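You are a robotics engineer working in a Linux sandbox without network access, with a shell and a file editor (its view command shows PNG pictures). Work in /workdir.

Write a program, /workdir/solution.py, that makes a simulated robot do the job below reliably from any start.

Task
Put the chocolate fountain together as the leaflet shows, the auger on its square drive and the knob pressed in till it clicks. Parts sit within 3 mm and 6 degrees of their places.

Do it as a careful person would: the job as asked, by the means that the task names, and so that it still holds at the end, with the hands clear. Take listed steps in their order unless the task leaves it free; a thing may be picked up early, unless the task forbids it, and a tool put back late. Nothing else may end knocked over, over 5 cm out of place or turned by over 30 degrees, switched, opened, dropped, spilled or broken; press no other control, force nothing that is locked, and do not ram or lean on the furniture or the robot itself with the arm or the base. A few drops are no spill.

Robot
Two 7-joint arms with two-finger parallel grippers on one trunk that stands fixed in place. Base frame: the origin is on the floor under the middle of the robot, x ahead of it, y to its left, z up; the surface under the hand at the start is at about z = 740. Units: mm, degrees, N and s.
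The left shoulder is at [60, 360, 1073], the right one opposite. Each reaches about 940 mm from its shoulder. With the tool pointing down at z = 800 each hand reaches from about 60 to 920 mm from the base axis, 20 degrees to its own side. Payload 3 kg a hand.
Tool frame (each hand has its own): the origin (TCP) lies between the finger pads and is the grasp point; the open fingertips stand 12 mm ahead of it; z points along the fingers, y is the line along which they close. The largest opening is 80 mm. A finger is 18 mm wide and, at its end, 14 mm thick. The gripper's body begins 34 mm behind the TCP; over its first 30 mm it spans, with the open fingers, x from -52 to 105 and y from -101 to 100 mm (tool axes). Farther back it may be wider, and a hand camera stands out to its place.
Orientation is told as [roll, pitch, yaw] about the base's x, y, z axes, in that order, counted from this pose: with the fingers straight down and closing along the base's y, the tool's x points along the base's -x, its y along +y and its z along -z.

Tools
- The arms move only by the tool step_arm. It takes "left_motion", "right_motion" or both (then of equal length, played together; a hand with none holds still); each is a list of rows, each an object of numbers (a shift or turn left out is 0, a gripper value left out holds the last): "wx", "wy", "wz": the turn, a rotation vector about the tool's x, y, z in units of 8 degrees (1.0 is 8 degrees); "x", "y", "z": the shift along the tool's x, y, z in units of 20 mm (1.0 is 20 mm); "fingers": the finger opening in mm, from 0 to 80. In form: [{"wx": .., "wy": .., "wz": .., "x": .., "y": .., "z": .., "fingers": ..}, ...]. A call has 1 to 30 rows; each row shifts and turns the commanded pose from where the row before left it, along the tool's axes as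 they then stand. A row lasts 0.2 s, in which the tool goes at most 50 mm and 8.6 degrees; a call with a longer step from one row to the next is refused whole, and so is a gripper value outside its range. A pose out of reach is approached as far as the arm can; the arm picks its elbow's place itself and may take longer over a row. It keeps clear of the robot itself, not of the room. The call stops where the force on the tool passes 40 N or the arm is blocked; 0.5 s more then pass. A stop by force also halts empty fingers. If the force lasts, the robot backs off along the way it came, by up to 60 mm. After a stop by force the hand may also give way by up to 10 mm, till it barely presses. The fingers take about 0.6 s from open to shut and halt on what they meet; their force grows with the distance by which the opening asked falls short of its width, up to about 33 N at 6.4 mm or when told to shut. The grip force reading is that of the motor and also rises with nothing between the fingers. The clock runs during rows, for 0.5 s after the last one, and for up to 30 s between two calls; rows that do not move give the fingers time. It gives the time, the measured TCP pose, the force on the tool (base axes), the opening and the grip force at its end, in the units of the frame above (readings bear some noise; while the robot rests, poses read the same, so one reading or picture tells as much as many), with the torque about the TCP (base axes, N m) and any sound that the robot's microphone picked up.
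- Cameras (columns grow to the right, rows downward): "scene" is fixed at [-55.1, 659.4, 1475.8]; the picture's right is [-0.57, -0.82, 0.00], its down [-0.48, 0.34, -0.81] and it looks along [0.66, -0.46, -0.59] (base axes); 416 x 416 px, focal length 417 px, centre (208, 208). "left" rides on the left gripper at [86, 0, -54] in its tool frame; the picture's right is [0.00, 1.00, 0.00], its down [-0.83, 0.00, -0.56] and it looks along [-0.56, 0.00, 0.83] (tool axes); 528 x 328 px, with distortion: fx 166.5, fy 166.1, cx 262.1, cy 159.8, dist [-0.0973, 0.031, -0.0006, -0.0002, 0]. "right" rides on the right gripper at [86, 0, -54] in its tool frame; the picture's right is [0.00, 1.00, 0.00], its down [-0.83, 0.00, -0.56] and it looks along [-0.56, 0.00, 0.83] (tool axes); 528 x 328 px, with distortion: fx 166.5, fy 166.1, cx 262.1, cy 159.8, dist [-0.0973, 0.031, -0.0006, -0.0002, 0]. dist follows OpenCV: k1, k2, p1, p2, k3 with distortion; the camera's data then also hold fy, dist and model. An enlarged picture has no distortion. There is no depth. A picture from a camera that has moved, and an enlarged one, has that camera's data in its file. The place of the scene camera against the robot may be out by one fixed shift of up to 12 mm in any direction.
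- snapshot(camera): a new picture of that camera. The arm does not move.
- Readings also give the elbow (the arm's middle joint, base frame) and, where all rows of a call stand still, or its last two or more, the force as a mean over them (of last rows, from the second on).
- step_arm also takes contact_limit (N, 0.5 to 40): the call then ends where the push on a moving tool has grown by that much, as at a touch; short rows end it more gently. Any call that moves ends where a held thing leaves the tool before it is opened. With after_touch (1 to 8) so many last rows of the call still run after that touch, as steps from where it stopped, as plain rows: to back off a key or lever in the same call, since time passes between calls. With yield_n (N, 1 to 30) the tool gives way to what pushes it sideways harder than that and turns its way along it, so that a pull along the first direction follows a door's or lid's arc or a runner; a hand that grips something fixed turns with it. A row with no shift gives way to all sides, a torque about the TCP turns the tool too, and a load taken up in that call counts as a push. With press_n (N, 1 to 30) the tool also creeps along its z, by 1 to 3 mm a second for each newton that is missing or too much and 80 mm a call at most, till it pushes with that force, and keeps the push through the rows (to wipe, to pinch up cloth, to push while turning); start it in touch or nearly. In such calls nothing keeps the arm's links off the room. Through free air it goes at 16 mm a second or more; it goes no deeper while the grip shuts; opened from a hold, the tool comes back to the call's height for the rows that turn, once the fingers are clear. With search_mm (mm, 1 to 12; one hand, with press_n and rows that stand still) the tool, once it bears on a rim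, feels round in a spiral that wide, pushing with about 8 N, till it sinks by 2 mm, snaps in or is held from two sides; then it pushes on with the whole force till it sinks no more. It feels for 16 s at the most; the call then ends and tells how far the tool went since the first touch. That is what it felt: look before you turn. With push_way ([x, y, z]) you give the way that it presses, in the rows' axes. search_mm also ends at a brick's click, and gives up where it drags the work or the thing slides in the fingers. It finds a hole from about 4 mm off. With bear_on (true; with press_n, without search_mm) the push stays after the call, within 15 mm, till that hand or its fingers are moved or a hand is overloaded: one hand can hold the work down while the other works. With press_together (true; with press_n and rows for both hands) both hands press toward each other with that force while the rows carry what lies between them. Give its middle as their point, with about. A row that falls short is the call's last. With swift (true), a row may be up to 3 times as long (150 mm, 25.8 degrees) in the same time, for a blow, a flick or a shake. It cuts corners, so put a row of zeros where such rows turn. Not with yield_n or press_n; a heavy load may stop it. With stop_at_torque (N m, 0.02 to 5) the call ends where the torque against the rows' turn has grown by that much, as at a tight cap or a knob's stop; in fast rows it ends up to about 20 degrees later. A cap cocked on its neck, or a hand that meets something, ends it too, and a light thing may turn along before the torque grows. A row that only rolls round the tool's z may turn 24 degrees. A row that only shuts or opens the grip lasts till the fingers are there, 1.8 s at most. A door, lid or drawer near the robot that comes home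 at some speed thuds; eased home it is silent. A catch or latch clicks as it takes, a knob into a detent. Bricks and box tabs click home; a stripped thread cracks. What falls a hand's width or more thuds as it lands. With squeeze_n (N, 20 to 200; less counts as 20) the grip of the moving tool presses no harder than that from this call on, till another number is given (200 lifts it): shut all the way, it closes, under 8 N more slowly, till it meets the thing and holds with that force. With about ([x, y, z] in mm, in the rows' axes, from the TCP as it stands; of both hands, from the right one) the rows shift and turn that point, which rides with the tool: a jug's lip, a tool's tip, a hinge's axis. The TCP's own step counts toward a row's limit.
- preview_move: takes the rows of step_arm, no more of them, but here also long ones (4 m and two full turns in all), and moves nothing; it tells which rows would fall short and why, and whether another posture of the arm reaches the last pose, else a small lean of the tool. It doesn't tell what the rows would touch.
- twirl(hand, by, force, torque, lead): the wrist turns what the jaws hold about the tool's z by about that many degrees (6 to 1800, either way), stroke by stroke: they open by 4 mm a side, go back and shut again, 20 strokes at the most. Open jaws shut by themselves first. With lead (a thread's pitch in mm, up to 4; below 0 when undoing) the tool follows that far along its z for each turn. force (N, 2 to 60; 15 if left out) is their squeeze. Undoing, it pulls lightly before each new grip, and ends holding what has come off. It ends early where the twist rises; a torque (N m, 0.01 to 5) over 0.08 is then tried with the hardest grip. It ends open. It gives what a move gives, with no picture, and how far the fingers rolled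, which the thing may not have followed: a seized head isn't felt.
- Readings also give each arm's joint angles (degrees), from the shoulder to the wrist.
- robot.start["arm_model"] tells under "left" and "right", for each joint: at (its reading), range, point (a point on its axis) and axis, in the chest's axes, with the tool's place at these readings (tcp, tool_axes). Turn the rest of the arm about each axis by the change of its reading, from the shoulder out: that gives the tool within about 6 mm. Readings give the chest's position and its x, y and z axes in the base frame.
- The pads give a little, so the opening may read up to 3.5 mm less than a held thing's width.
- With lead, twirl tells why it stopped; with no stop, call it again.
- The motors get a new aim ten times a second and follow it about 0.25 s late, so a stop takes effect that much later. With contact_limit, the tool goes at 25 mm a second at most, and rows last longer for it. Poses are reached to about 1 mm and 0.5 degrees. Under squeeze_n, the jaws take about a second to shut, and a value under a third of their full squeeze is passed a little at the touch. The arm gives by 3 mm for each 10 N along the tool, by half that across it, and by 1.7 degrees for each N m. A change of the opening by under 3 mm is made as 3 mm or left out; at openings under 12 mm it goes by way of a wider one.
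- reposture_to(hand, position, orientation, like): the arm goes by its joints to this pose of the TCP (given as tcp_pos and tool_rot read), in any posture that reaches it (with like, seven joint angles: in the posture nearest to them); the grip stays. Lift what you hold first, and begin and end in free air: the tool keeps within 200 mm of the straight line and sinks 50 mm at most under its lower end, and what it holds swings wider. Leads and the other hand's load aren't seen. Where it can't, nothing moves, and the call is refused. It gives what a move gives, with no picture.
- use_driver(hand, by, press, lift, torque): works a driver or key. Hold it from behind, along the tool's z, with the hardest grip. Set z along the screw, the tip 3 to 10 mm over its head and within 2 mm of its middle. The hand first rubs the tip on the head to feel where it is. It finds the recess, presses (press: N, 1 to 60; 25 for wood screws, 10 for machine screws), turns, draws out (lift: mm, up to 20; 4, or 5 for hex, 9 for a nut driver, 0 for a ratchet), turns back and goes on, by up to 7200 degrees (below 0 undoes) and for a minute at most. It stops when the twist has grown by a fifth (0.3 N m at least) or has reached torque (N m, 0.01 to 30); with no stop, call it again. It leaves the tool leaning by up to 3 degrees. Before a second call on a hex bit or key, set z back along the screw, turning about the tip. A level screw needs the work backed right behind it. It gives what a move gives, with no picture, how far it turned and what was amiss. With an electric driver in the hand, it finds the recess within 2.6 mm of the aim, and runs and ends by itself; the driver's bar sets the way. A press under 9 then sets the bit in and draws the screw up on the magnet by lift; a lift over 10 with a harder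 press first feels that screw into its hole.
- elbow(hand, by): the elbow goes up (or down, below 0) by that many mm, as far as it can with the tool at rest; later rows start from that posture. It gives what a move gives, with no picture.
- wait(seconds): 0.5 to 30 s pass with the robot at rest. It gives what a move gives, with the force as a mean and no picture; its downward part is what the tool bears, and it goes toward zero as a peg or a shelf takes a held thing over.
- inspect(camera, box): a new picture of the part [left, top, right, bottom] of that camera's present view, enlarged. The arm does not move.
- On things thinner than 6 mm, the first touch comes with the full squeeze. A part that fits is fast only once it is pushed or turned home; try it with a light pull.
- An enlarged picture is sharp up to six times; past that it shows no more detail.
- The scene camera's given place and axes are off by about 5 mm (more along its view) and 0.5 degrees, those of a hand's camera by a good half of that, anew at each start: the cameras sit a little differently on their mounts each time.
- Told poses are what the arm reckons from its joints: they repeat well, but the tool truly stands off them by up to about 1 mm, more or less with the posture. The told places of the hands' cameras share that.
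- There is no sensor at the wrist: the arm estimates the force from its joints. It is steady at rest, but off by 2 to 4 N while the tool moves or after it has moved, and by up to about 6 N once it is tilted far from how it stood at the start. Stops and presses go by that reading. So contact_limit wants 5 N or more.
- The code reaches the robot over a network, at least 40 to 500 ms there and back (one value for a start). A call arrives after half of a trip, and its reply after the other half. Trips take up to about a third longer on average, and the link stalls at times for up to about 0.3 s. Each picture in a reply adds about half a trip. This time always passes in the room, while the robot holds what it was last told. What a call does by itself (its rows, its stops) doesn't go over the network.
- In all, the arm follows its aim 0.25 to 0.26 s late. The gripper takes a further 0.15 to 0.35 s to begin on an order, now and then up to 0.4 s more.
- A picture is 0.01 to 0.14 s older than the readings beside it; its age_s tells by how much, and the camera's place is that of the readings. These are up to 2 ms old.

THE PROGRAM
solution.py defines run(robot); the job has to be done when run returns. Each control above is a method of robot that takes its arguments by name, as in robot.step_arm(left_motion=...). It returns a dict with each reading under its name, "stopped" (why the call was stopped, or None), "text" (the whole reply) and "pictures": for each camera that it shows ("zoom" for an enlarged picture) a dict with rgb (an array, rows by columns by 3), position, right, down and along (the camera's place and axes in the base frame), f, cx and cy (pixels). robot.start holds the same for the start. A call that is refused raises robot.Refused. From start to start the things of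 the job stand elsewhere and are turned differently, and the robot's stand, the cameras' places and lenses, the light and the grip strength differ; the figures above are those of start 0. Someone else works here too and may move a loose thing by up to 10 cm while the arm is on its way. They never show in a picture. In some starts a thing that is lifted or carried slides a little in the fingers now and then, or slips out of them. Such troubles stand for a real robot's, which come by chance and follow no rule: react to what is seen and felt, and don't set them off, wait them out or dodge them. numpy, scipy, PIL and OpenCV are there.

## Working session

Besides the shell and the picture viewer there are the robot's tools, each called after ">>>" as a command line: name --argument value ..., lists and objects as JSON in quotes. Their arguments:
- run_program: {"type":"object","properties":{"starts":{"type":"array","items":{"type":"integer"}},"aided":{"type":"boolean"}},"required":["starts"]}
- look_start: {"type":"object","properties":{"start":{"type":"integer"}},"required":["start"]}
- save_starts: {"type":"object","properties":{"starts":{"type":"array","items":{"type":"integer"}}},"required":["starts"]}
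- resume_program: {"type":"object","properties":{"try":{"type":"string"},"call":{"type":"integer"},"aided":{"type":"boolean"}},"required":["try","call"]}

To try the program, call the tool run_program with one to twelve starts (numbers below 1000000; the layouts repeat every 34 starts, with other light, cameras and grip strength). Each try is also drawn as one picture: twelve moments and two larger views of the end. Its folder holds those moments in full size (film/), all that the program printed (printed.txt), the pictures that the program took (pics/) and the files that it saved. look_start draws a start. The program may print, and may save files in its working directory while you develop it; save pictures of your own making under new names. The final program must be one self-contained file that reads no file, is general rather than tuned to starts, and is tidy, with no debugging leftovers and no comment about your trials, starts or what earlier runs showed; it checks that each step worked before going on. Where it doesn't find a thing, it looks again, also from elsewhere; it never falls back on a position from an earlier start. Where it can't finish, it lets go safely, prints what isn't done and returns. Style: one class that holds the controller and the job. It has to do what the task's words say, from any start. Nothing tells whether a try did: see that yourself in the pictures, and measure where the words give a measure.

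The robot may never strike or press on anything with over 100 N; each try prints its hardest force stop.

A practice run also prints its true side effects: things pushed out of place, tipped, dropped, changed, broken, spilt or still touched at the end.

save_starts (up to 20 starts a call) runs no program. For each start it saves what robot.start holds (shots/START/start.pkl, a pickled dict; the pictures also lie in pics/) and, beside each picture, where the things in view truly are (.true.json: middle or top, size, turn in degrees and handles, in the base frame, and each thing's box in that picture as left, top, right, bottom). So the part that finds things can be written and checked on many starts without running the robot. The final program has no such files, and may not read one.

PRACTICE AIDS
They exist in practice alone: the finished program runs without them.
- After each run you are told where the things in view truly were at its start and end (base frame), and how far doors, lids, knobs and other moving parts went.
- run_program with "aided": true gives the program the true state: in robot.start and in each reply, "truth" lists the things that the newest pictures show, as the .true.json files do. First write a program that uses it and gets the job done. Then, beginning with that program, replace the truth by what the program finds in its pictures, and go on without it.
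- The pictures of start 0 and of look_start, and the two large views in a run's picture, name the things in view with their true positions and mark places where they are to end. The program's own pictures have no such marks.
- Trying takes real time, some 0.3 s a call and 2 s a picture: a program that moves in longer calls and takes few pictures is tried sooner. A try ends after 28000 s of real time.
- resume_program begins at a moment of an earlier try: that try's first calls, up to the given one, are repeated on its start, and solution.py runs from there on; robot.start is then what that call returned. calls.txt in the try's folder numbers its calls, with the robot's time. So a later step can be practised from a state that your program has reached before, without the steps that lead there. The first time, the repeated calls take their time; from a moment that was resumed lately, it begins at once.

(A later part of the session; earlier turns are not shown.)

```bash
cd /workdir && sed -n 800,1200p solution.py
```

```text
        ends, top, nodes = gaps([start, goal]), max(start[2], goal[2]), []
        if ends[1] < 1:
            return None
        for end in (start, goal, (start + goal) / 2):
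            inward = unit(self.shoulder[hand][:2] - end[:2])
            heights = [end[2] + 45, top, top + 60, max(top + 120, 980), max(top + 120, 1090)]
            nodes += [np.r_[end[:2] + pull * inward, height, tilt * end[3:5], end[5]]
                      for height, pull, tilt in itertools.product(heights, (0, 110), (0, 1))]
        nodes += [moved(start, [35 * x, 35 * y, 10]) for x, y in itertools.product((-1, 0, 1), repeat=2)]
        nodes = np.unique(np.round(nodes), axis=0)
        nodes = np.vstack([start, goal, nodes[gaps(nodes) > 8]])
        legs, low = nodes[:, None] - nodes, np.minimum.outer(nodes[:, 2], nodes[:, 2]) < top - 30
        cost = np.linalg.norm(legs * scale, axis=-1) + 80
        cost += 3 * (hand in self.held) * low * np.linalg.norm(legs[..., :2], axis=-1)
        tried = set()
        while True:
            length, before = dijkstra(cost, indices=0, return_predecessors=True)
            if length[1] == np.inf:
                return None
            way = [1]
            while way[0]:
                way.insert(0, before[way[0]])
            if tried >= set(zip(way, way[1:])):
                return nodes[way[1:]]
            for leg in set(zip(way, way[1:])) - tried:
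                poses = self.path(nodes[list(leg)])
                near = np.min([gap - 3 + 0.25 * np.linalg.norm(poses[:, :3] - end[:3], axis=1)
                               for gap, end in zip(ends, (start, goal))], axis=0)
                found = gaps(poses)
                blocked = (found < np.minimum(near, 8)).any()
                cost[leg] += np.inf if blocked else 0.55 * max((np.minimum(near, 35) - found).max(), 0) ** 2
                tried.add(leg)

    def travel(self, hand, goal):
        way = self.route(hand, goal)
        if way is None:
            self.retreat(hand)
            way = self.route(hand, goal)
        if way is None:
            raise RuntimeError(f"no free way for the {hand} arm")
        for corner in way:
            if np.abs(corner - self.pose(hand)).max() > 2:
                self.move(hand, corner, 30.0 if hand in self.held else 45.0)
                self.raise_elbow(hand)

    def raise_elbow(self, hand):
        """Bring the elbow back up to where the plans take it to be."""
        for _ in range(4):
            height = self.reading[hand + "_elbow"][2]
            if height > self.posture(hand, self.pose(hand))[0][0, 0, 2] - 8:
                return
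            self.reading = self.robot.elbow(hand=hand, by=300)
            if self.reading["stopped"] or self.reading[hand + "_elbow"][2] < height + 2:
                return

    def contorted(self, hand):
        """Whether the upper arm has rolled over, so that it reaches less than the plans reckon."""
        return abs(self.reading[hand + "_joint angles"][2]) > 90

    def park(self, hand):
        if np.abs(PARK[hand] - self.pose(hand)).max() > 20:
            self.travel(hand, PARK[hand])
        if self.contorted(hand):
            position, orientation = PARK[hand].reshape(2, 3).tolist()
            self.reading = self.robot.reposture_to(hand=hand, position=position, orientation=orientation,
                                                   like=PARK_JOINTS)

    # ---- finding things ----

    def lens_at(self, hand, pose):
        """What the hand's camera would be at this pose."""
        tool = tool_frame(pose)
        return dict(self.lens[hand], frame=tool @ self.mount[hand] @ self.trim[hand], hand=hand, tool=tool,
                    opening=self.opening(hand))

    def measure(self, hand, name, frames, reach, freedom, **search):
        """Fit a thing near any of the frames in a new enlarged picture; gives its frame, or None."""
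        lens = self.lens_at(hand, self.pose(hand))
        points = np.vstack([self.edges(name, frame, lens)[0] for frame in frames[::1 + len(frames) // 5]])
        view = self.close_view(hand, points, reach + 3) if len(points) > 15 else None
        if view is None:
            return None
        frame, quality = self.seek(name, view, frames, reach, freedom, **search)
        if quality < SHAPES[name].get("enough", 0.5):
            return None
        self.proof[name] = dict(view, quality=quality)
        return frame

    def sight(self, hand, name, guess, reach):
        """Fit a thing that rests near the frame guess; gives its frame, or None."""
        if lies(guess):
            rolls = range(0, 360, 45) if "flight" in SHAPES[name] else [0]
            frames = [spun(tipped(name, guess, turn), roll) for turn in LYING[name]["turns"] for roll in rolls]
        elif name in self.fallen and name in self.lost and name not in ("auger", "column"):
            frames = [tipped(name, guess, 0, *tilt) for tilt in itertools.product((-24, -12, 0, 12, 24), repeat=2)]
        else:
            frames = [spun(guess, turn) for turn in SHAPES[name].get("turns", [0])]
        frame = self.measure(hand, name, frames, reach, self.freedom(hand, name, guess))
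        return frame if frame is not None and self.genuine(hand, name, frame) else None

    def locate(self, hand, name, reach):
        """Measure a thing again, and keep its place; gives whether it is there."""
        frame = self.sight(hand, name, self.place[name], reach)
        if frame is not None:
            self.keep(name, frame)
        return frame is not None

    def freedom(self, hand, name, frame):
        """How far a resting thing may be off along and about its own axes."""
        askew = name in self.fallen and name not in self.stack and name != "knob"
        depth = 5 if askew or hand not in self.calibrated else 0.2 if name == "knob" else 1.2
        tilt = 8 if askew else 0.01
        if lies(frame):
            return [depth, 4, 4, 10, tilt, 20 if name == "auger" else 0.01]
        return [4, 4, depth, tilt, tilt, 10 if SHAPES[name].get("square") else 0.01]

    def genuine(self, hand, name, frame):
        """Whether a fit is the thing itself.

        The knob must be dark. A thing that is sought must be in fair sight, rest on something, be
        inside no other and, if a tier, be of no other size.
        """
        view, sought = self.proof[name], self.astray(name)
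        if lies(frame) and name not in LYING:
            return False
        if sought and hand in self.calibrated and name not in self.stack:
            skin = self.skin(name, frame)
            gaps = {other: self.distance(other, at, skin).min() for other, at in self.place.items()
                    if not self.astray(other)}
            afloat = min([skin[:, 2].min() - TABLE] + [gaps[other] for other in gaps if other != "leaflet"])
            if self.support(name, frame, view) < 0.1 or afloat > 10 or min(gaps.values(), default=0) < -5:
                return False
        if name == "knob":
            return self.darkness(name, frame, view) > min(0.65, 1.33 - view["quality"]) - (0 if sought else 0.33)
        if name in TIERS and sought:
            freedom = self.freedom(hand, name, frame)
            return name == max(TIERS, key=lambda tier: self.seek(tier, view, [frame], 12, freedom)[1])
        return True

    def pile(self, name):
        """A loose part, after the stand that it is on, if any."""
        on_stand = name == "auger" and name in self.place and name not in self.stack and not lies(self.place[name])
        return ["auger stand", name] if on_stand else [name]

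    def keep(self, name, frame):
        """Note where a thing rests, and what stands on it or under it."""
        self.lost -= set(self.stack) if name in self.stack else {name}
        if name in self.stack:
            self.restack(frame[:3, 3] - self.level(name) * UP)
        elif name == "auger" and not lies(frame):
            self.place[name] = self.on_stand(yaw_of(frame))
        else:
            flat = settled(name, frame)
            askew = np.linalg.norm((frame - flat)[:3, 2]) > 0.08 or frame[2, 3] > flat[2, 3] + 5
            self.place[name] = frame if askew and name in self.fallen else flat
            if name in self.pile("auger")[:-1]:
                self.place["auger"] = self.on_stand(yaw_of(self.place["auger"]))

    def on_stand(self, yaw):
        """The auger's frame on its stand, turned as near to yaw as the square peg allows."""
        stand = shifted(self.place["auger stand"], STAND * UP)
        return spun(stand, 90 * round((yaw - yaw_of(stand)) / 90))

    def astray(self, name):
        """Whether the thing, or what it stands on, has to be found again."""
        return bool(self.lost & set(self.stack if name in self.stack else self.pile(name)))

    def restack(self, foot):
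        """Note the fountain, as far as it is built, as standing on this point."""
        for name in self.stack:
            self.place[name] = frame_at(foot + self.level(name) * UP, self.turned.get(name, 0))

    def level(self, name):
        return STEPS[name]["seat"] if name in STEPS and name in self.stack else 0

    def vacant(self, name, frame):
        """Whether the thing could be at this frame without being inside another."""
        point, share = middle_of(name, frame), 0.3 if name in self.fallen else 0.7
        for other, at in self.place.items():
            if other == "leaflet":
                gap = self.distance(other, at, point[None])[0]
            else:
                apart = np.linalg.norm((middle_of(other, at) - point)[:2])
                gap = apart - share * (radius_of(name) + radius_of(other))
            if gap < 0 and other != name and not self.astray(other):
                return False
        return True

    def guesses(self, name, view):
        """Where a wide picture suggests the thing, standing or lying, each with the reach of a search."""
        if name == "auger":
            yield self.on_stand(0), 5
        tilts = tilts_of(name)[:None if self.calibrated else 1]
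        for level, tilt in itertools.product(LEVELS if name in self.fallen else [self.level(name)], tilts):
            frames = [frame for frame in self.sweep(name, view, level, tilt)
                      if abs(frame[1, 3] - view["frame"][1, 3]) < 290 and self.vacant(name, frame)]
            for frame in frames[:4 if tilt and not level else 2]:
                yield frame, 35 if lies(frame) and "length" in LYING[name] else 16

    def spot(self, hand, names):
        """Look for the things in a wide picture, and confirm each in an enlarged one."""
        view = self.wide_view(hand)
        if not self.calibrated:
            self.spot_leaflet(view)
        for name in names:
            best, quality = None, SURE
            for guess in self.guesses(name, view):
                frame = self.sight(hand, name, *guess)
                if frame is not None and self.proof[name]["quality"] > quality:
                    best, quality = frame, self.proof[name]["quality"]
                if quality > SURE + 0.12 * (name in self.fallen):
                    break
            if best is not None:
                self.keep(name, best)

    def spot_leaflet(self, view):
        """Keep the best match so far of the leaflet's foot and sides, within the arms' reach."""
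        tiles = [frame_at([x, view["frame"][1, 3] + y, TABLE]) for x in range(740, 1000, 105)
                 for y in range(-210, 211, 105)]
        frame, quality = self.seek("leaflet", view, tiles, 55, [9, 9, 5, 0.01, 0.01, 3])
        if quality > self.leaflet_match:
            self.place["leaflet"] = frame_at([*frame[:2, 3], TABLE], yaw_of(frame))
            self.leaflet_match = quality

    def survey(self, names, needed):
        """Look from one station after another till the needed things among the names are found."""
        stations = [(640, 140, 1050, 12), (640, 400, 1050, 12), (730, 270, 1090, 0), (520, 270, 1050, 12),
                    (730, 40, 1090, 0), (700, 500, 1090, 0), (480, 20, 1050, 20)]
        for number, (x, y, z, pitch) in enumerate(stations):
            for hand in sorted(set(SIDE) - set(self.held), key=lambda h: -abs(self.pose(h)[1])):
                missing = [name for name in names if name in self.lost]
                leaflet_known = self.calibrated or number > (1 if self.leaflet_match > 0.75 else 3)
                if leaflet_known and not set(missing) & set(needed):
                    return
                goal = np.array([x, y * SIDE[hand], z, 0, pitch, 0], float)
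                goal[:2] += (0, 40, -40)[len(self.troubles) % 3]
                if self.route(hand, goal) is None:
                    self.park(OTHER[hand])
                if self.route(hand, goal) is not None:
                    self.travel(hand, goal)
                    self.spot(hand, missing)
        missing = [name for name in needed if name in self.lost]
        if missing:
            raise RuntimeError("can't find the " + ", ".join(missing))

    def find_again(self):
        """Look for the things that aren't where they were: first from above the hand, then from the stations."""
        names = [name for name in (*SOUGHT, "auger") if name in self.lost and name in self.place]
        if not names:
            return
        hand = self.active()
        self.retreat(hand)
        if hand in self.held:
            self.park(hand)
        else:
            self.spot(hand, names)
        self.survey(names, names)

    def misgiving(self, poses):
        """How often trouble has come at about each of the poses."""
        return (np.abs(np.atleast_2d(poses)[:, None] - self.troubles) < [30, 30, 110, 10, 10, 25]).all(2).sum(1)

    def vantage(self, hand, point, back, yaw):
        """A roomy pose that has the point about back mm ahead of the fingers, turned near yaw."""
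        poses, costs = [], []
        for turn, pitch, more in itertools.product(range(-180, 180, 15), (0, -15, 15, -30, 30), (0, 35, 80)):
            tool = frame_at(point, yaw + turn, pitch) @ DOWN @ frame_at(-(back + more) * UP)
            poses.append(self.pose_for(hand, tool))
            costs.append(abs(poses[-1][5] - yaw) + 1.5 * abs(pitch) + 0.8 * more)
        gaps = self.room(hand, poses, self.opening(hand), self.load(hand))
        if gaps.max() < 10:
            raise RuntimeError(f"the {hand} arm has no room to look")
        costs = costs + 8 * np.maximum(25 - gaps, 0) + 1000 * (gaps < 10) + 30 * self.misgiving(poses)
        return poses[int(np.argmin(costs))]

    def calibrate(self, hand):
        """Find how the camera sits on the hand, from views of the base's ring from several sides."""
        self.park(OTHER[hand])
        sights, spread = [], np.array([4, 4, 6, 0.35, 0.35, 0.35])

        def misses(x):
            trim = frame_at(x[:3], *x[3:6])
            seen = np.array([carry(told @ trim, point) for told, point in sights])
            return np.r_[((seen - [*x[6:], TABLE + 58]) / [0.3, 0.3, 0.4]).ravel(), x[:6] / spread]

        for back, turn in ((190, 70), (55, 70), (55, -10), (190, -60), (55, -100), (90, -170)):
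            ring = carry(self.place["base"], 58 * UP)
            self.travel(hand, self.vantage(hand, ring, back, self.azimuth(hand, ring) + turn * SIDE[hand]))
            lens = self.lens_at(hand, self.pose(hand))["frame"]
            depths = [0] if sights else [-8, -4, 0, 4, 8]
            frames = [shifted(self.place["base"], depth * unit(ring - lens[:3, 3])) for depth in depths]
            frame = self.measure(hand, "base", frames, 12, [6, 6, 6, 0.01, 0.01, 0.01])
            if frame is None:
                continue
            view = self.proof["base"]
            sights.append((view["told"], local(view["frame"], carry(frame, 58 * UP))))
            fit = least_squares(misses, np.r_[np.zeros(6), ring[:2]], loss="soft_l1", f_scale=2.0)
            self.trim[hand] = frame_at(fit.x[:3], *fit.x[3:6])
            self.restack(np.r_[fit.x[6:], TABLE])
        if len(sights) < 4 or np.abs(fit.fun).max() > 8:
            self.lost.add("base")
            raise RuntimeError(f"the {hand} camera's views of the base disagree")
        self.calibrated.add(hand)
        self.find_drive(hand)
        for name, view in list(self.proof.items()):
            if view["hand"] == hand and name not in self.stack and name in self.place:
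                view["frame"] = view["told"] @ self.trim[hand]
                guess = self.place[name]
                frame, quality = self.seek(name, view, [guess], 10, self.freedom(hand, name, guess))
                if quality > SHAPES[name].get("enough", 0.5):
                    self.keep(name, frame)

    def find_drive(self, hand):
        """Measure how the square drive is turned; gives whether it could be made out."""
        frames = [frame_at(self.place["base"][:3, 3], yaw) for yaw in SHAPES["drive"]["turns"]]
        frame = self.measure(hand, "drive", frames, 2, [1, 1, 0.3, 0.01, 0.01, 5])
        if frame is not None:
            self.turned["base"] = yaw_of(frame)
            self.keep("base", frame)
        return frame is not None

    # ---- planning a grip ----

    def grips(self, name, pitch, final):
        """Tool frames that take the thing at this pitch, each with the thing's width and a cost.

        Only a final grip has to serve for putting the thing on.
        """
        frame, step = self.place[name], STEPS[name]
        if upset(frame):
            frame, step = frame @ frame_at(height_of(name) * UP, 0, 180), UPSET[name]
        depth = 6 * np.cos(np.radians(pitch)) + 9 * abs(np.sin(np.radians(pitch)))
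        if not lies(frame):
            tools = [(frame @ frame_at((step["tip"] + depth) * UP, yaw - yaw_of(frame))
                      @ frame_at([short * np.sign(pitch), 0, 0], 0, pitch) @ GRIP, short)
                     for yaw in range(-180, 180, 15) for short in ([0] if final else [0, 7])]
            return [(tool, step["width"], short + 60 * abs(tool[2, 1])) for tool, short in tools]
        grips, shape, places = [], SHAPES[name], LYING[name]["shifts"][0]
        radius, height = np.array(shape.get("hull", shape["profile"])).T
        choices = [(LYING[name]["hold"], 0, 0)] if final else itertools.product(*LYING[name]["shifts"])
        for along, skew, roll in choices:
            sin, cos = np.sin(np.radians(skew)), abs(np.cos(np.radians(skew)))
            near = height > along - 17 if "length" in LYING[name] and name != "auger" else height >= 0
            sides = np.array([(along - height) * sin + side * radius * cos for side in (-1, 1)])[:, near]
            width, centre = np.ptp(sides), carry(frame, along * UP)
            over = max(2 + depth + (width / 2 + 19) * abs(np.sin(np.radians(roll))), centre[2] - TABLE)
            level = frame_at([*centre[:2], TABLE + over], heading(frame[:3, 2]) + skew)
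            tool = level @ frame_at([0, sides.min() + width / 2, 0], 0, pitch, roll) @ GRIP
            cost = 0.3 * abs(wrap(skew, 90)) + 3 * abs(sin) + 0.4 * abs(roll) + 0.3 * abs(along - np.mean(places))
            grips.append((tool, round(width), 0 if final else cost))
        return grips

    def best_pick(self, hand, name, pitch, final=True):
        """The roomiest way for this hand to take the thing at this pitch, or None."""
        picks, spares = [], STEPS[name].get("spares", [18])
        for (tool, width, cost), spare in itertools.product(self.grips(name, pitch, final), spares):
            pose = self.pose_for(hand, tool)
            opening = 0 if from_inside(name, self.place[name]) else min(width + spare, OPEN)
            gap = self.room(hand, pose, opening, skip=[name], floor=20)[0]
            if gap > 2:
                above = [moved(pose, height * UP) for height in (12, 25, 45, LOOK)]
                gap = min(gap, self.room(hand, above, opening, skip=[name], floor=20).min(),
                          self.room(hand, above[-1])[0] + 1)
            if gap > 2:
                merit = min(gap, 22) + 0.3 * spare - 0.25 * abs(pitch) - cost - self.strain(hand, pose)
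                picks.append(dict(name=name, hand=hand, pose=pose, width=width, merit=merit, opening=opening,
                                  grip=np.linalg.inv(tool) @ self.place[name]))
        return max(picks, key=lambda pick: pick["merit"], default=None)

    def strain(self, hand, pose):
        """A cost for joints near their limits, a twisted wrist and a pose like those that met with trouble."""
        cramp, twist = max(30 - self.posture(hand, pose)[1][0], 0), abs(pose[5] - self.azimuth(hand, pose))
        return 0.35 * cramp + 0.03 * twist + 6 * self.misgiving(pose)[0]

    def best_put(self, hand, name, grip, width):
        """The best pose that holds the part on its seat, with the height over its seat where it is let go."""
        step, best = STEPS[name], None
        heights = np.r_[0:12:2, 12:step["entry"] - step["seat"] + HOVER + 8:4.0]
        yaws = self.turned["base"] + np.arange(0, 360, 90) if name == "auger" else range(0, 360, 15)
        for yaw in yaws:
            pose = self.pose_for(hand, self.seat(name, yaw) @ np.linalg.inv(grip))
            gaps = self.room(hand, np.array([moved(pose, height * UP) for height in heights]), width + RELEASE)
            gaps = np.minimum.accumulate(gaps[::-1])[::-1]
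            low = int(np.argmax(gaps > 1.5))
            if gaps[low] > 1.5 and heights[low] <= step.get("slides", 0):
                around = self.room(hand, moved(pose, heights[low] * UP), OPEN, skip=self.stack)[0]
                merit = min(around, 25) - self.strain(hand, moved(pose, heights[-1] * UP))
                if best is None or merit > best["merit"]:
                    best = dict(pose=pose, slide=heights[low], merit=merit)
        return best

    def seat(self, name, yaw):
        return frame_at(self.place["base"][:3, 3] + STEPS[name]["seat"] * UP, yaw)

    def plan(self, name, puts=None):
        """The best grip that serves both to take the part and to put it on, or None."""
        if upset(self.place[name]):
            return None
        plans, puts = [], {} if puts is None else puts
        pitches = RIGHTING if lies(self.place[name]) else STEPS[name].get("pitches", PITCHES)
        for hand, pitch in itertools.product(SIDE, pitches):
```

```bash
cd /workdir && sed -n 1200,1600p solution.py
```

```text
        for hand, pitch in itertools.product(SIDE, pitches):
            pick = puts.get((hand, pitch), True) and self.best_pick(hand, name, pitch)
            if pick and (hand, pitch) not in puts:
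                puts[hand, pitch] = self.best_put(hand, name, pick["grip"], pick["width"])
            if pick and puts[hand, pitch]:
                plans.append(dict(pick, merit=pick["merit"] + puts[hand, pitch]["merit"]))
        return max(plans, key=lambda plan: plan["merit"], default=None)

    def plan_shift(self, name):
        """The best grip by which to shift the part on the table, and to turn it over if it is upset; or None."""
        picks = []
        for pitches in UPSET[name]["pitches"] if upset(self.place[name]) else [PITCHES]:
            picks = picks or list(filter(None, (self.best_pick(hand, name, pitch, final=False)
                                                for hand in SIDE for pitch in pitches)))
        return max(picks, key=lambda pick: pick["merit"], default=None)

    def free_spot(self, hand):
        """A pose that sets the load down where it can then be taken for the fountain; an upset crown on its side."""
        name, grip = self.load(hand)
        rest = self.held[hand]["rest"]
        if name == "auger" and not lies(rest):
            poses = [self.pose_for(hand, self.on_stand(yaw) @ np.linalg.inv(grip)) for yaw in range(0, 360, 90)]
            return poses[int(np.argmax(self.room(hand, poses)))]
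        tilted = tool_frame([0, 0, 0, 0, -30, 0]) @ grip
        if name == "crown" and upset(rest) and lean(tilted) < 110:
            rest = shifted(tilted, (TABLE - self.skin(name, tilted)[:, 2].min()) * UP)
        centred = shifted(rest, -middle_of(name, rest) * [1, 1, 0])
        spots = np.array([(x, y, TABLE + 10) for x in range(360, 760, 40) for y in range(-440, 441, 40)], float)
        clear = np.min([self.distance(other, frame, spots, "hull", radius_of(name))
                        for other, frame in self.place.items()], axis=0)
        worth = np.minimum(clear, 120) - np.linalg.norm(spots - self.pose(hand)[:3], axis=1) / 8
        best, puts = (-np.inf, None), {}
        for number in [k for k in np.argsort(-worth) if clear[k] > 35][:60]:
            plan = None
            for yaw in range(0, 360, 30):
                frame = frame_at(spots[number] * [1, 1, 0], yaw) @ centred
                pose = self.pose_for(hand, frame @ np.linalg.inv(grip))
                if self.room(hand, [moved(pose, height * UP) for height in (9, LOOK)], floor=20).min() < 10:
                    continue
                if lies(rest) or plan is None:
                    self.place[name] = frame
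                    plan = self.plan(name, puts) or dict(merit=-100)
                    del self.place[name]
                best = max(best, (plan["merit"] - self.strain(hand, pose), pose), key=lambda choice: choice[0])
            if best[0] > 30:
                break
        if best[1] is None:
            raise RuntimeError(f"no place to set the {name} down")
        return best[1]

    # ---- taking a part ----

    def approach(self, name, planner):
        """Bring a hand over the part and measure it from there; gives the plan, or None if there is none."""
        for _ in range(4):
            plan = planner(name)
            if plan is None:
                return None
            self.park(OTHER[plan["hand"]])
            self.travel(plan["hand"], moved(plan["pose"], LOOK * UP))
            if self.follow(plan, self.pile(name)[0], 10):
                return plan
        raise RuntimeError(f"can't get a steady view of the {name}")

    def follow(self, plan, thing, reach):
        """Measure the part or its stand, and carry the plan along with it; gives whether it changed but little."""
        name, hand, before = plan["name"], plan["hand"], self.place[plan["name"]]
        if not self.locate(hand, thing, reach):
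            self.lost.update(self.pile(name))
            raise RuntimeError(f"the {thing} isn't where it was")
        turn = wrap(yaw_of(self.place[name]) - yaw_of(before), 360 if lies(before) else 90)
        old, new = middle_of(name, before), middle_of(name, self.place[name])
        plan["pose"] = self.pose_for(hand, frame_at(new, turn) @ frame_at(-old) @ tool_frame(plan["pose"]))
        return np.linalg.norm(new - old) < 5 and abs(turn) < 12

    def pick(self, plan):
        name, hand = plan["name"], plan["hand"]
        self.fingers(hand, plan["opening"])
        self.settle(hand, moved(plan["pose"], 30 * UP), 1.0)
        if not self.follow(plan, name, 4):
            raise RuntimeError(f"the {name} has moved")
        pose = plan["pose"]
        touched = self.glide(hand, pose, 4.0, contact_limit=8)
        if self.pose(hand)[2] > pose[2] + 3:
            self.rise(hand, 30)
            raise RuntimeError(f"the fingers met something on their way to the {name}")
        if not touched:
            self.settle(hand, np.r_[pose[:2], self.pose(hand)[2], pose[3:]], 1.0)
        inside = from_inside(name, self.place[name])
        self.fingers(hand, plan["width"] + 15 if inside else 0)
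        if not min(STEPS[name]["width"], plan["width"]) - 5 < self.opening(hand) < plan["width"] + 3:
            self.fingers(hand, plan["opening"])
            self.rise(hand, 30)
            raise RuntimeError(f"the fingers missed the {name}")
        rest = self.place.pop(name)
        self.hold(hand, name, rest, rest)
        self.move(hand, moved(self.pose(hand), 40 * UP), 8.0)
        if lies(rest) and "length" in LYING[name]:
            self.retreat(hand)

    def hold(self, hand, name, frame, rest):
        """Note that the fingers have centred the part between them, and how it is to rest if set down."""
        grip, width = np.linalg.inv(self.tool(hand)) @ frame, self.opening(hand)
        self.held[hand] = dict(name=name, grip=shifted(grip, [0, -middle_of(name, grip)[1], 0]), rest=rest, failures=0,
                               width=width, loose=0 if from_inside(name, rest) else width + RELEASE + 2)

    def regard(self, hand):
        """Measure how the part lies in the fingers, in which it may have swung or sunk."""
        name, grip = self.load(hand)
        tool = self.tool(hand)
        for widest in (12, 60):
            frames = [shifted(tool @ swung(grip, swing), -sunk * UP)
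                      for swing in range(-widest, widest + 1, 3) for sunk in (12, 0, 24)]
            frame = self.measure(hand, name, frames, 6, [2, 0.3, 2, 0.7, 4, 0.01], axes=tool[:3, :3].T[::2],
                                 pivot=tool, stiffness=0.15 / widest)
            if frame is not None:
                self.held[hand]["grip"] = np.linalg.inv(tool) @ frame
                return
        raise RuntimeError(f"can't make out the {name} in the fingers")

    def set_down(self, hand):
        """Put the load on a free spot of the table, or the auger back on its stand."""
        self.park(OTHER[hand])
        pose = self.free_spot(hand)
        self.travel(hand, moved(pose, 50 * UP))
        self.settle(hand, moved(pose, 26 * UP), 0.6 if self.held[hand]["name"] == "auger" else 2.0)
        self.let_down(hand)

    def let_down(self, hand):
        """Lower the load till it bears on something, and let it go."""
        self.glide(hand, moved(self.pose(hand), (TABLE - 8 - self.lowest(hand)) * UP), 3.0, contact_limit=6)
        self.let_go(hand)

    def hand_over(self, hand):
        """Turn an upset tier on its edge, and take it by its collar with the other hand."""
        other, (name, grip) = OTHER[hand], self.load(hand)
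        collar, width = frame_at((STEPS[name]["tip"] + 11) * UP, 0, 40) @ GRIP, STEPS[name]["width"]

        def taking(tier, back):
            return self.pose_for(other, spun(tier, heading(tier[2, :3])) @ shifted(collar, back * UP))

        self.travel(hand, np.array([*MEETING, 0, -75, -90 * SIDE[hand]]))
        frame = self.tool(hand) @ grip
        self.travel(other, taking(frame, LOOK))
        self.settle(other, taking(frame, 30), 1.0)
        frame = self.measure(other, name, [frame], 8, [3, 3, 3, 3, 3, 0.01], axes=frame[:3, :2].T)
        if frame is None:
            raise RuntimeError(f"can't make out the {name} in the {hand} hand")
        self.fingers(other, width + 18)
        self.settle(other, taking(frame, 20), 1.0)
        if not self.glide(other, taking(frame, 0), 4.0, contact_limit=8):
            self.fingers(other, 0)
        if abs(self.opening(other) - width) > 5:
            self.fingers(other, width + 18)
            self.move(other, taking(frame, LOOK), 15.0)
            raise RuntimeError(f"the {other} hand missed the {name}")
        self.hold(other, name, frame, resting(name, frame[:3, 3], 0))
        self.fingers(hand, self.held.pop(hand)["loose"])
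        self.move(hand, moved(self.pose(hand), -LOOK * frame[:3, 2]), 8.0)
        self.fingers(hand, OPEN)

    def shift(self, name):
        """Take a part to a better place on the table."""
        plan = self.approach(name, self.plan_shift)
        if plan is None:
            raise RuntimeError(f"no room to take the {name}")
        self.pick(plan)
        if from_inside(name, self.held[plan["hand"]]["rest"]):
            self.hand_over(plan["hand"])
        self.set_down(self.active())

    def fetch(self, name):
        """Take a part by a grip that serves to put it on, by way of a better place if need be."""
        if name == "basin":
            apart = np.linalg.norm((self.place["column"] - self.place["base"])[:2, 3])
            if apart < radius_of("basin") + radius_of("column") + 8:
                self.shift("column")
        plan = self.approach(name, self.plan)
        if plan is None:
            self.shift(name)
            plan = self.approach(name, self.plan)
        if plan is None:
            raise RuntimeError(f"no grip brings the {name} onto the fountain")
        self.pick(plan)

    # ---- putting it on ----

    def peek(self, hand, name, hover):
        """Measure where the fountain stands by one of its parts, from where the load doesn't hide it."""
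        frame = self.place["base" if name == "drive" else name]
        shifts = [(0, 0, up) for up in (0, 25)] + [
            (reach * np.cos(turn), reach * np.sin(turn), up) for reach in (35, 70, 110, 160) for up in (0, 25)
            for turn in np.radians(hover[5] + np.arange(0, 360, 45))]
        poses = np.array([moved(hover, shift) for shift in shifts])
        gaps = self.room(hand, poses, self.opening(hand), self.load(hand))
        seen = np.array([len(self.edges(name, frame, self.lens_at(hand, pose))[0]) if gap > 12 else 0
                         for pose, gap in zip(poses, gaps)])
        way = np.linalg.norm(shifts, axis=1) + 0.7 * np.linalg.norm((poses - self.pose(hand))[:, :2], axis=1)
        merit = seen / max(seen.max(), 1) - way / 330 - 0.2 * self.misgiving(poses)
        self.travel(hand, poses[int(np.argmax(merit - 9 * (seen < 30)))])
        if not self.locate(hand, "basin" if name == "drive" else name, 7):
            self.lost.add("basin" if "basin" in self.stack else "base")
            raise RuntimeError("the fountain isn't where it was")
        if name == "drive" and not self.find_drive(hand):
            raise RuntimeError("can't make out the drive")

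    def seated_pose(self, hand, near):
        """The pose that holds the load upright on its seat, turned as little as can be from the pose near."""
        name, grip = self.load(hand)
        yaw = heading((tool_frame(near) @ grip)[:3, 0])
        if name == "auger":
            yaw += wrap(self.turned["base"] - yaw, 90)
        return self.pose_for(hand, self.seat(name, yaw) @ np.linalg.inv(grip))

    def height(self, hand):
        """How far the load's foot is over its seat."""
        name, grip = self.load(hand)
        return (self.tool(hand) @ grip - self.seat(name, 0))[2, 3]

    def put(self, hand):
        held = self.held[hand]
        name, step = held["name"], STEPS[held["name"]]
        rise = step["entry"] - step["seat"]
        self.park(OTHER[hand])
        self.regard(hand)
        put = self.best_put(hand, name, held["grip"], held["width"])
        if put is None:
            raise RuntimeError(f"the {name} can't be put on as it is held")
        self.peek(hand, step["onto"], moved(put["pose"], (rise + HOVER) * UP))
        self.travel(hand, moved(self.seated_pose(hand, put["pose"]), (rise + HOVER) * UP))
        self.regard(hand)
        grip = held["grip"]
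        for twist, swing in itertools.product(step.get("twists", [0]), step.get("swings", [0])):
            held["grip"] = spun(swung(grip, swing), twist)
            self.settle(hand, moved(self.seated_pose(hand, put["pose"]), (rise + 6) * UP), 0.5, held["grip"][:3, 3])
            self.clicked = False
            if self.lower(hand, put["slide"]):
                break
            self.rise(hand, rise + 6 - self.height(hand))
        else:
            held["grip"] = grip
            self.rise(hand, HOVER)
            raise RuntimeError(f"the {name} doesn't go down to its seat")
        self.let_go(hand)

    def lower(self, hand, slide):
        """Lower the load till it bears on its seat, or is slide mm over it; gives whether it got there.

        Where it catches, the hand feels for the way in, but not with the knob, which would swing aside.
        """
        for feel in [False] if self.held[hand]["name"] == "knob" else [False, True]:
            if feel:
                way = [float(v) for v in -self.tool(hand)[2, :3]]
                self.command(hand, [{}, {}], press_n=8, search_mm=4, push_way=way)
            if self.height(hand) > slide + 3:
                goal = moved(self.pose(hand), ((slide or -7) - self.height(hand)) * UP)
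                if not (self.glide(hand, goal, 3.0, contact_limit=7) or slide):
                    return False
            if self.height(hand) < slide + 3:
                return True
        return False

    def check(self, hand, name, loose=1):
        """Make sure, from several sides if need be, that the part sits home, and give its frame.

        loose widens the bounds. A part that isn't seen there counts as lost.
        """
        top = carry(self.place[name], height_of(name) * UP)
        for turn in (None, -50, 50, -110):
            if turn:
                self.travel(hand, self.vantage(hand, top, 70, self.azimuth(hand, top) + turn * SIDE[hand]))
                self.locate(hand, "basin", 7)
            frame = self.measure(hand, name, [self.place[name]], 4, [2, 2, 2, 2, 2, 0.01])
            if frame is None and name in TIERS and self.push_off(hand, name):
                raise RuntimeError(f"the {name} hung on the column")
            if frame is None or name == "knob" and self.proof[name]["quality"] < SURE:
                continue
            if np.linalg.norm((frame - self.place[name])[:3, 3]) < 3.5 * loose and lean(frame) < 4 * loose:
                return frame
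        self.stack.remove(name)
        self.fallen.add(name)
        self.lost.add(name)
        raise RuntimeError(f"the {name} isn't seen to sit home")

    def push_off(self, hand, name):
        """Push a tier by its low side off the column's shoulder above its seat; gives whether it hung there."""
        level = shifted(self.place[name], 30 * UP)
        frames = [tipped(name, level, 0, *tilt) for tilt in itertools.product((-8, 0, 8), repeat=2)]
        frame = self.measure(hand, name, frames, 4, [3, 3, 4, 6, 6, 0.01])
        if frame is None:
            return False
        rim = min(self.skin(name, frame), key=lambda point: point[2])
        out, choices = unit((rim - frame[:3, 3]) * [1, 1, 0]), []
        for pusher, turn, pitch in itertools.product(SIDE, range(-180, 180, 15), (0, -15, 15)):
            point = rim + out * (9 * abs(np.cos(np.radians(turn))) + 14 * abs(np.sin(np.radians(turn))))
            touch = self.pose_for(pusher, frame_at(point, heading(out) + turn, pitch) @ GRIP)
            gap = self.room(pusher, [moved(touch, way) for way in (-4 * out, 12 * out + LOOK * UP)], 0).min()
            cost = 0.2 * self.strain(pusher, touch) + 0.05 * (abs(pitch) + abs(wrap(turn, 180))) + (pusher != hand)
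            choices.append((min(gap, 12) - cost, pusher, touch))
        _, hand, touch = max(choices, key=lambda choice: choice[0])
        self.park(OTHER[hand])
        self.fingers(hand, 0)
        self.travel(hand, moved(touch, 12 * out + LOOK * UP))
        self.settle(hand, moved(touch, 12 * out), 1.0)
        self.glide(hand, moved(touch, -4 * out), 1.5, contact_limit=5)
        self.move(hand, moved(touch, 12 * out + 20 * UP), 15.0)
        self.rise(hand, LOOK)
        self.fingers(hand, OPEN)
        return True

    def press_knob(self, hand):
        """Press on the knob with shut fingers, harder step by step, till it clicks."""
        top = carry(self.place["knob"], height_of("knob") * UP)
        self.travel(hand, self.vantage(hand, top, 55, self.pose(hand)[5]))
        top = carry(self.check(hand, "knob", loose=2), height_of("knob") * UP)
        self.fingers(hand, 0)
        pose = self.pose(hand)
        touch = frame_at(top, pose[5], pose[4]) @ DOWN @ frame_at([8 * np.sign(pose[4].round(-1)), 0, -12])
        touch = self.pose_for(hand, touch)
        self.settle(hand, moved(touch, 8 * UP), 0.7)
        most = self.reading[hand + "_ft_force"][2] + 33
        self.glide(hand, moved(touch, -4 * UP), 1.5, contact_limit=5)
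        while not self.clicked and self.reading[hand + "_ft_force"][2] < most and self.pose(hand)[2] > touch[2] - 6:
            if self.glide(hand, moved(self.pose(hand), -1.5 * UP)):
                break
        self.rise(hand, 50)
        self.fingers(hand, OPEN)
        if not self.clicked:
            raise RuntimeError("the knob didn't click")

    # ---- the job ----

    def active(self):
        """The hand that holds something, or else the one that is at work."""
        return max(SIDE, key=lambda hand: (hand in self.held, np.abs(self.pose(hand) - PARK[hand]).max()))

    def prepare(self):
        """Find everything, and calibrate both cameras on the base."""
        self.find_again()
        self.survey(SOUGHT, [name for name in SOUGHT if name != "tub"])
        self.place["auger"] = self.on_stand(0)
        for hand in sorted(set(SIDE) - self.calibrated, reverse=True):
            self.calibrate(hand)

    def fit(self, name):
        """One step of the leaflet, taken up from wherever an earlier attempt left it."""
        if self.contorted(self.active()):
            self.park(self.active())
        self.find_again()
        for hand, held in list(self.held.items()):
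            held["failures"] += 1
            if held["failures"] > 2 or held["name"] != name:
                self.set_down(hand)
        if name not in self.stack:
            if not self.held:
                self.fetch(name)
            self.put(self.active())
        if name == "knob" and not self.clicked:
            self.press_knob(self.active())
        self.check(self.active(), name)

    def withdraw(self, hand):
        """Set down what the hand still holds, right below it if need be, and take the hand out of the way."""
        if hand in self.held:
            self.attempt(self.set_down, hand, times=1)
        if hand in self.held:
            self.let_down(hand)
        self.park(hand)

    def attempt(self, step, *arguments, times):
        """Run a step till it works; gives whether it did."""
        for _ in range(times):
            try:
                step(*arguments)
                return True
            except Exception as trouble:
                print(f"Trouble: {trouble}")
                self.troubles = np.vstack([self.troubles, self.pose(self.active())])
        return False

    def build(self):
        left = list(STEPS)
        if self.attempt(self.prepare, times=4):
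            while left and self.attempt(self.fit, left[0], times=10):
                left.pop(0)
        for hand in (self.active(), OTHER[self.active()]):
            self.attempt(self.withdraw, hand, times=3)
        print("Not done: " + ", ".join(left) + " not in place." if left else "The fountain is put together.")


def run(robot):
    Fountain(robot).build()
```

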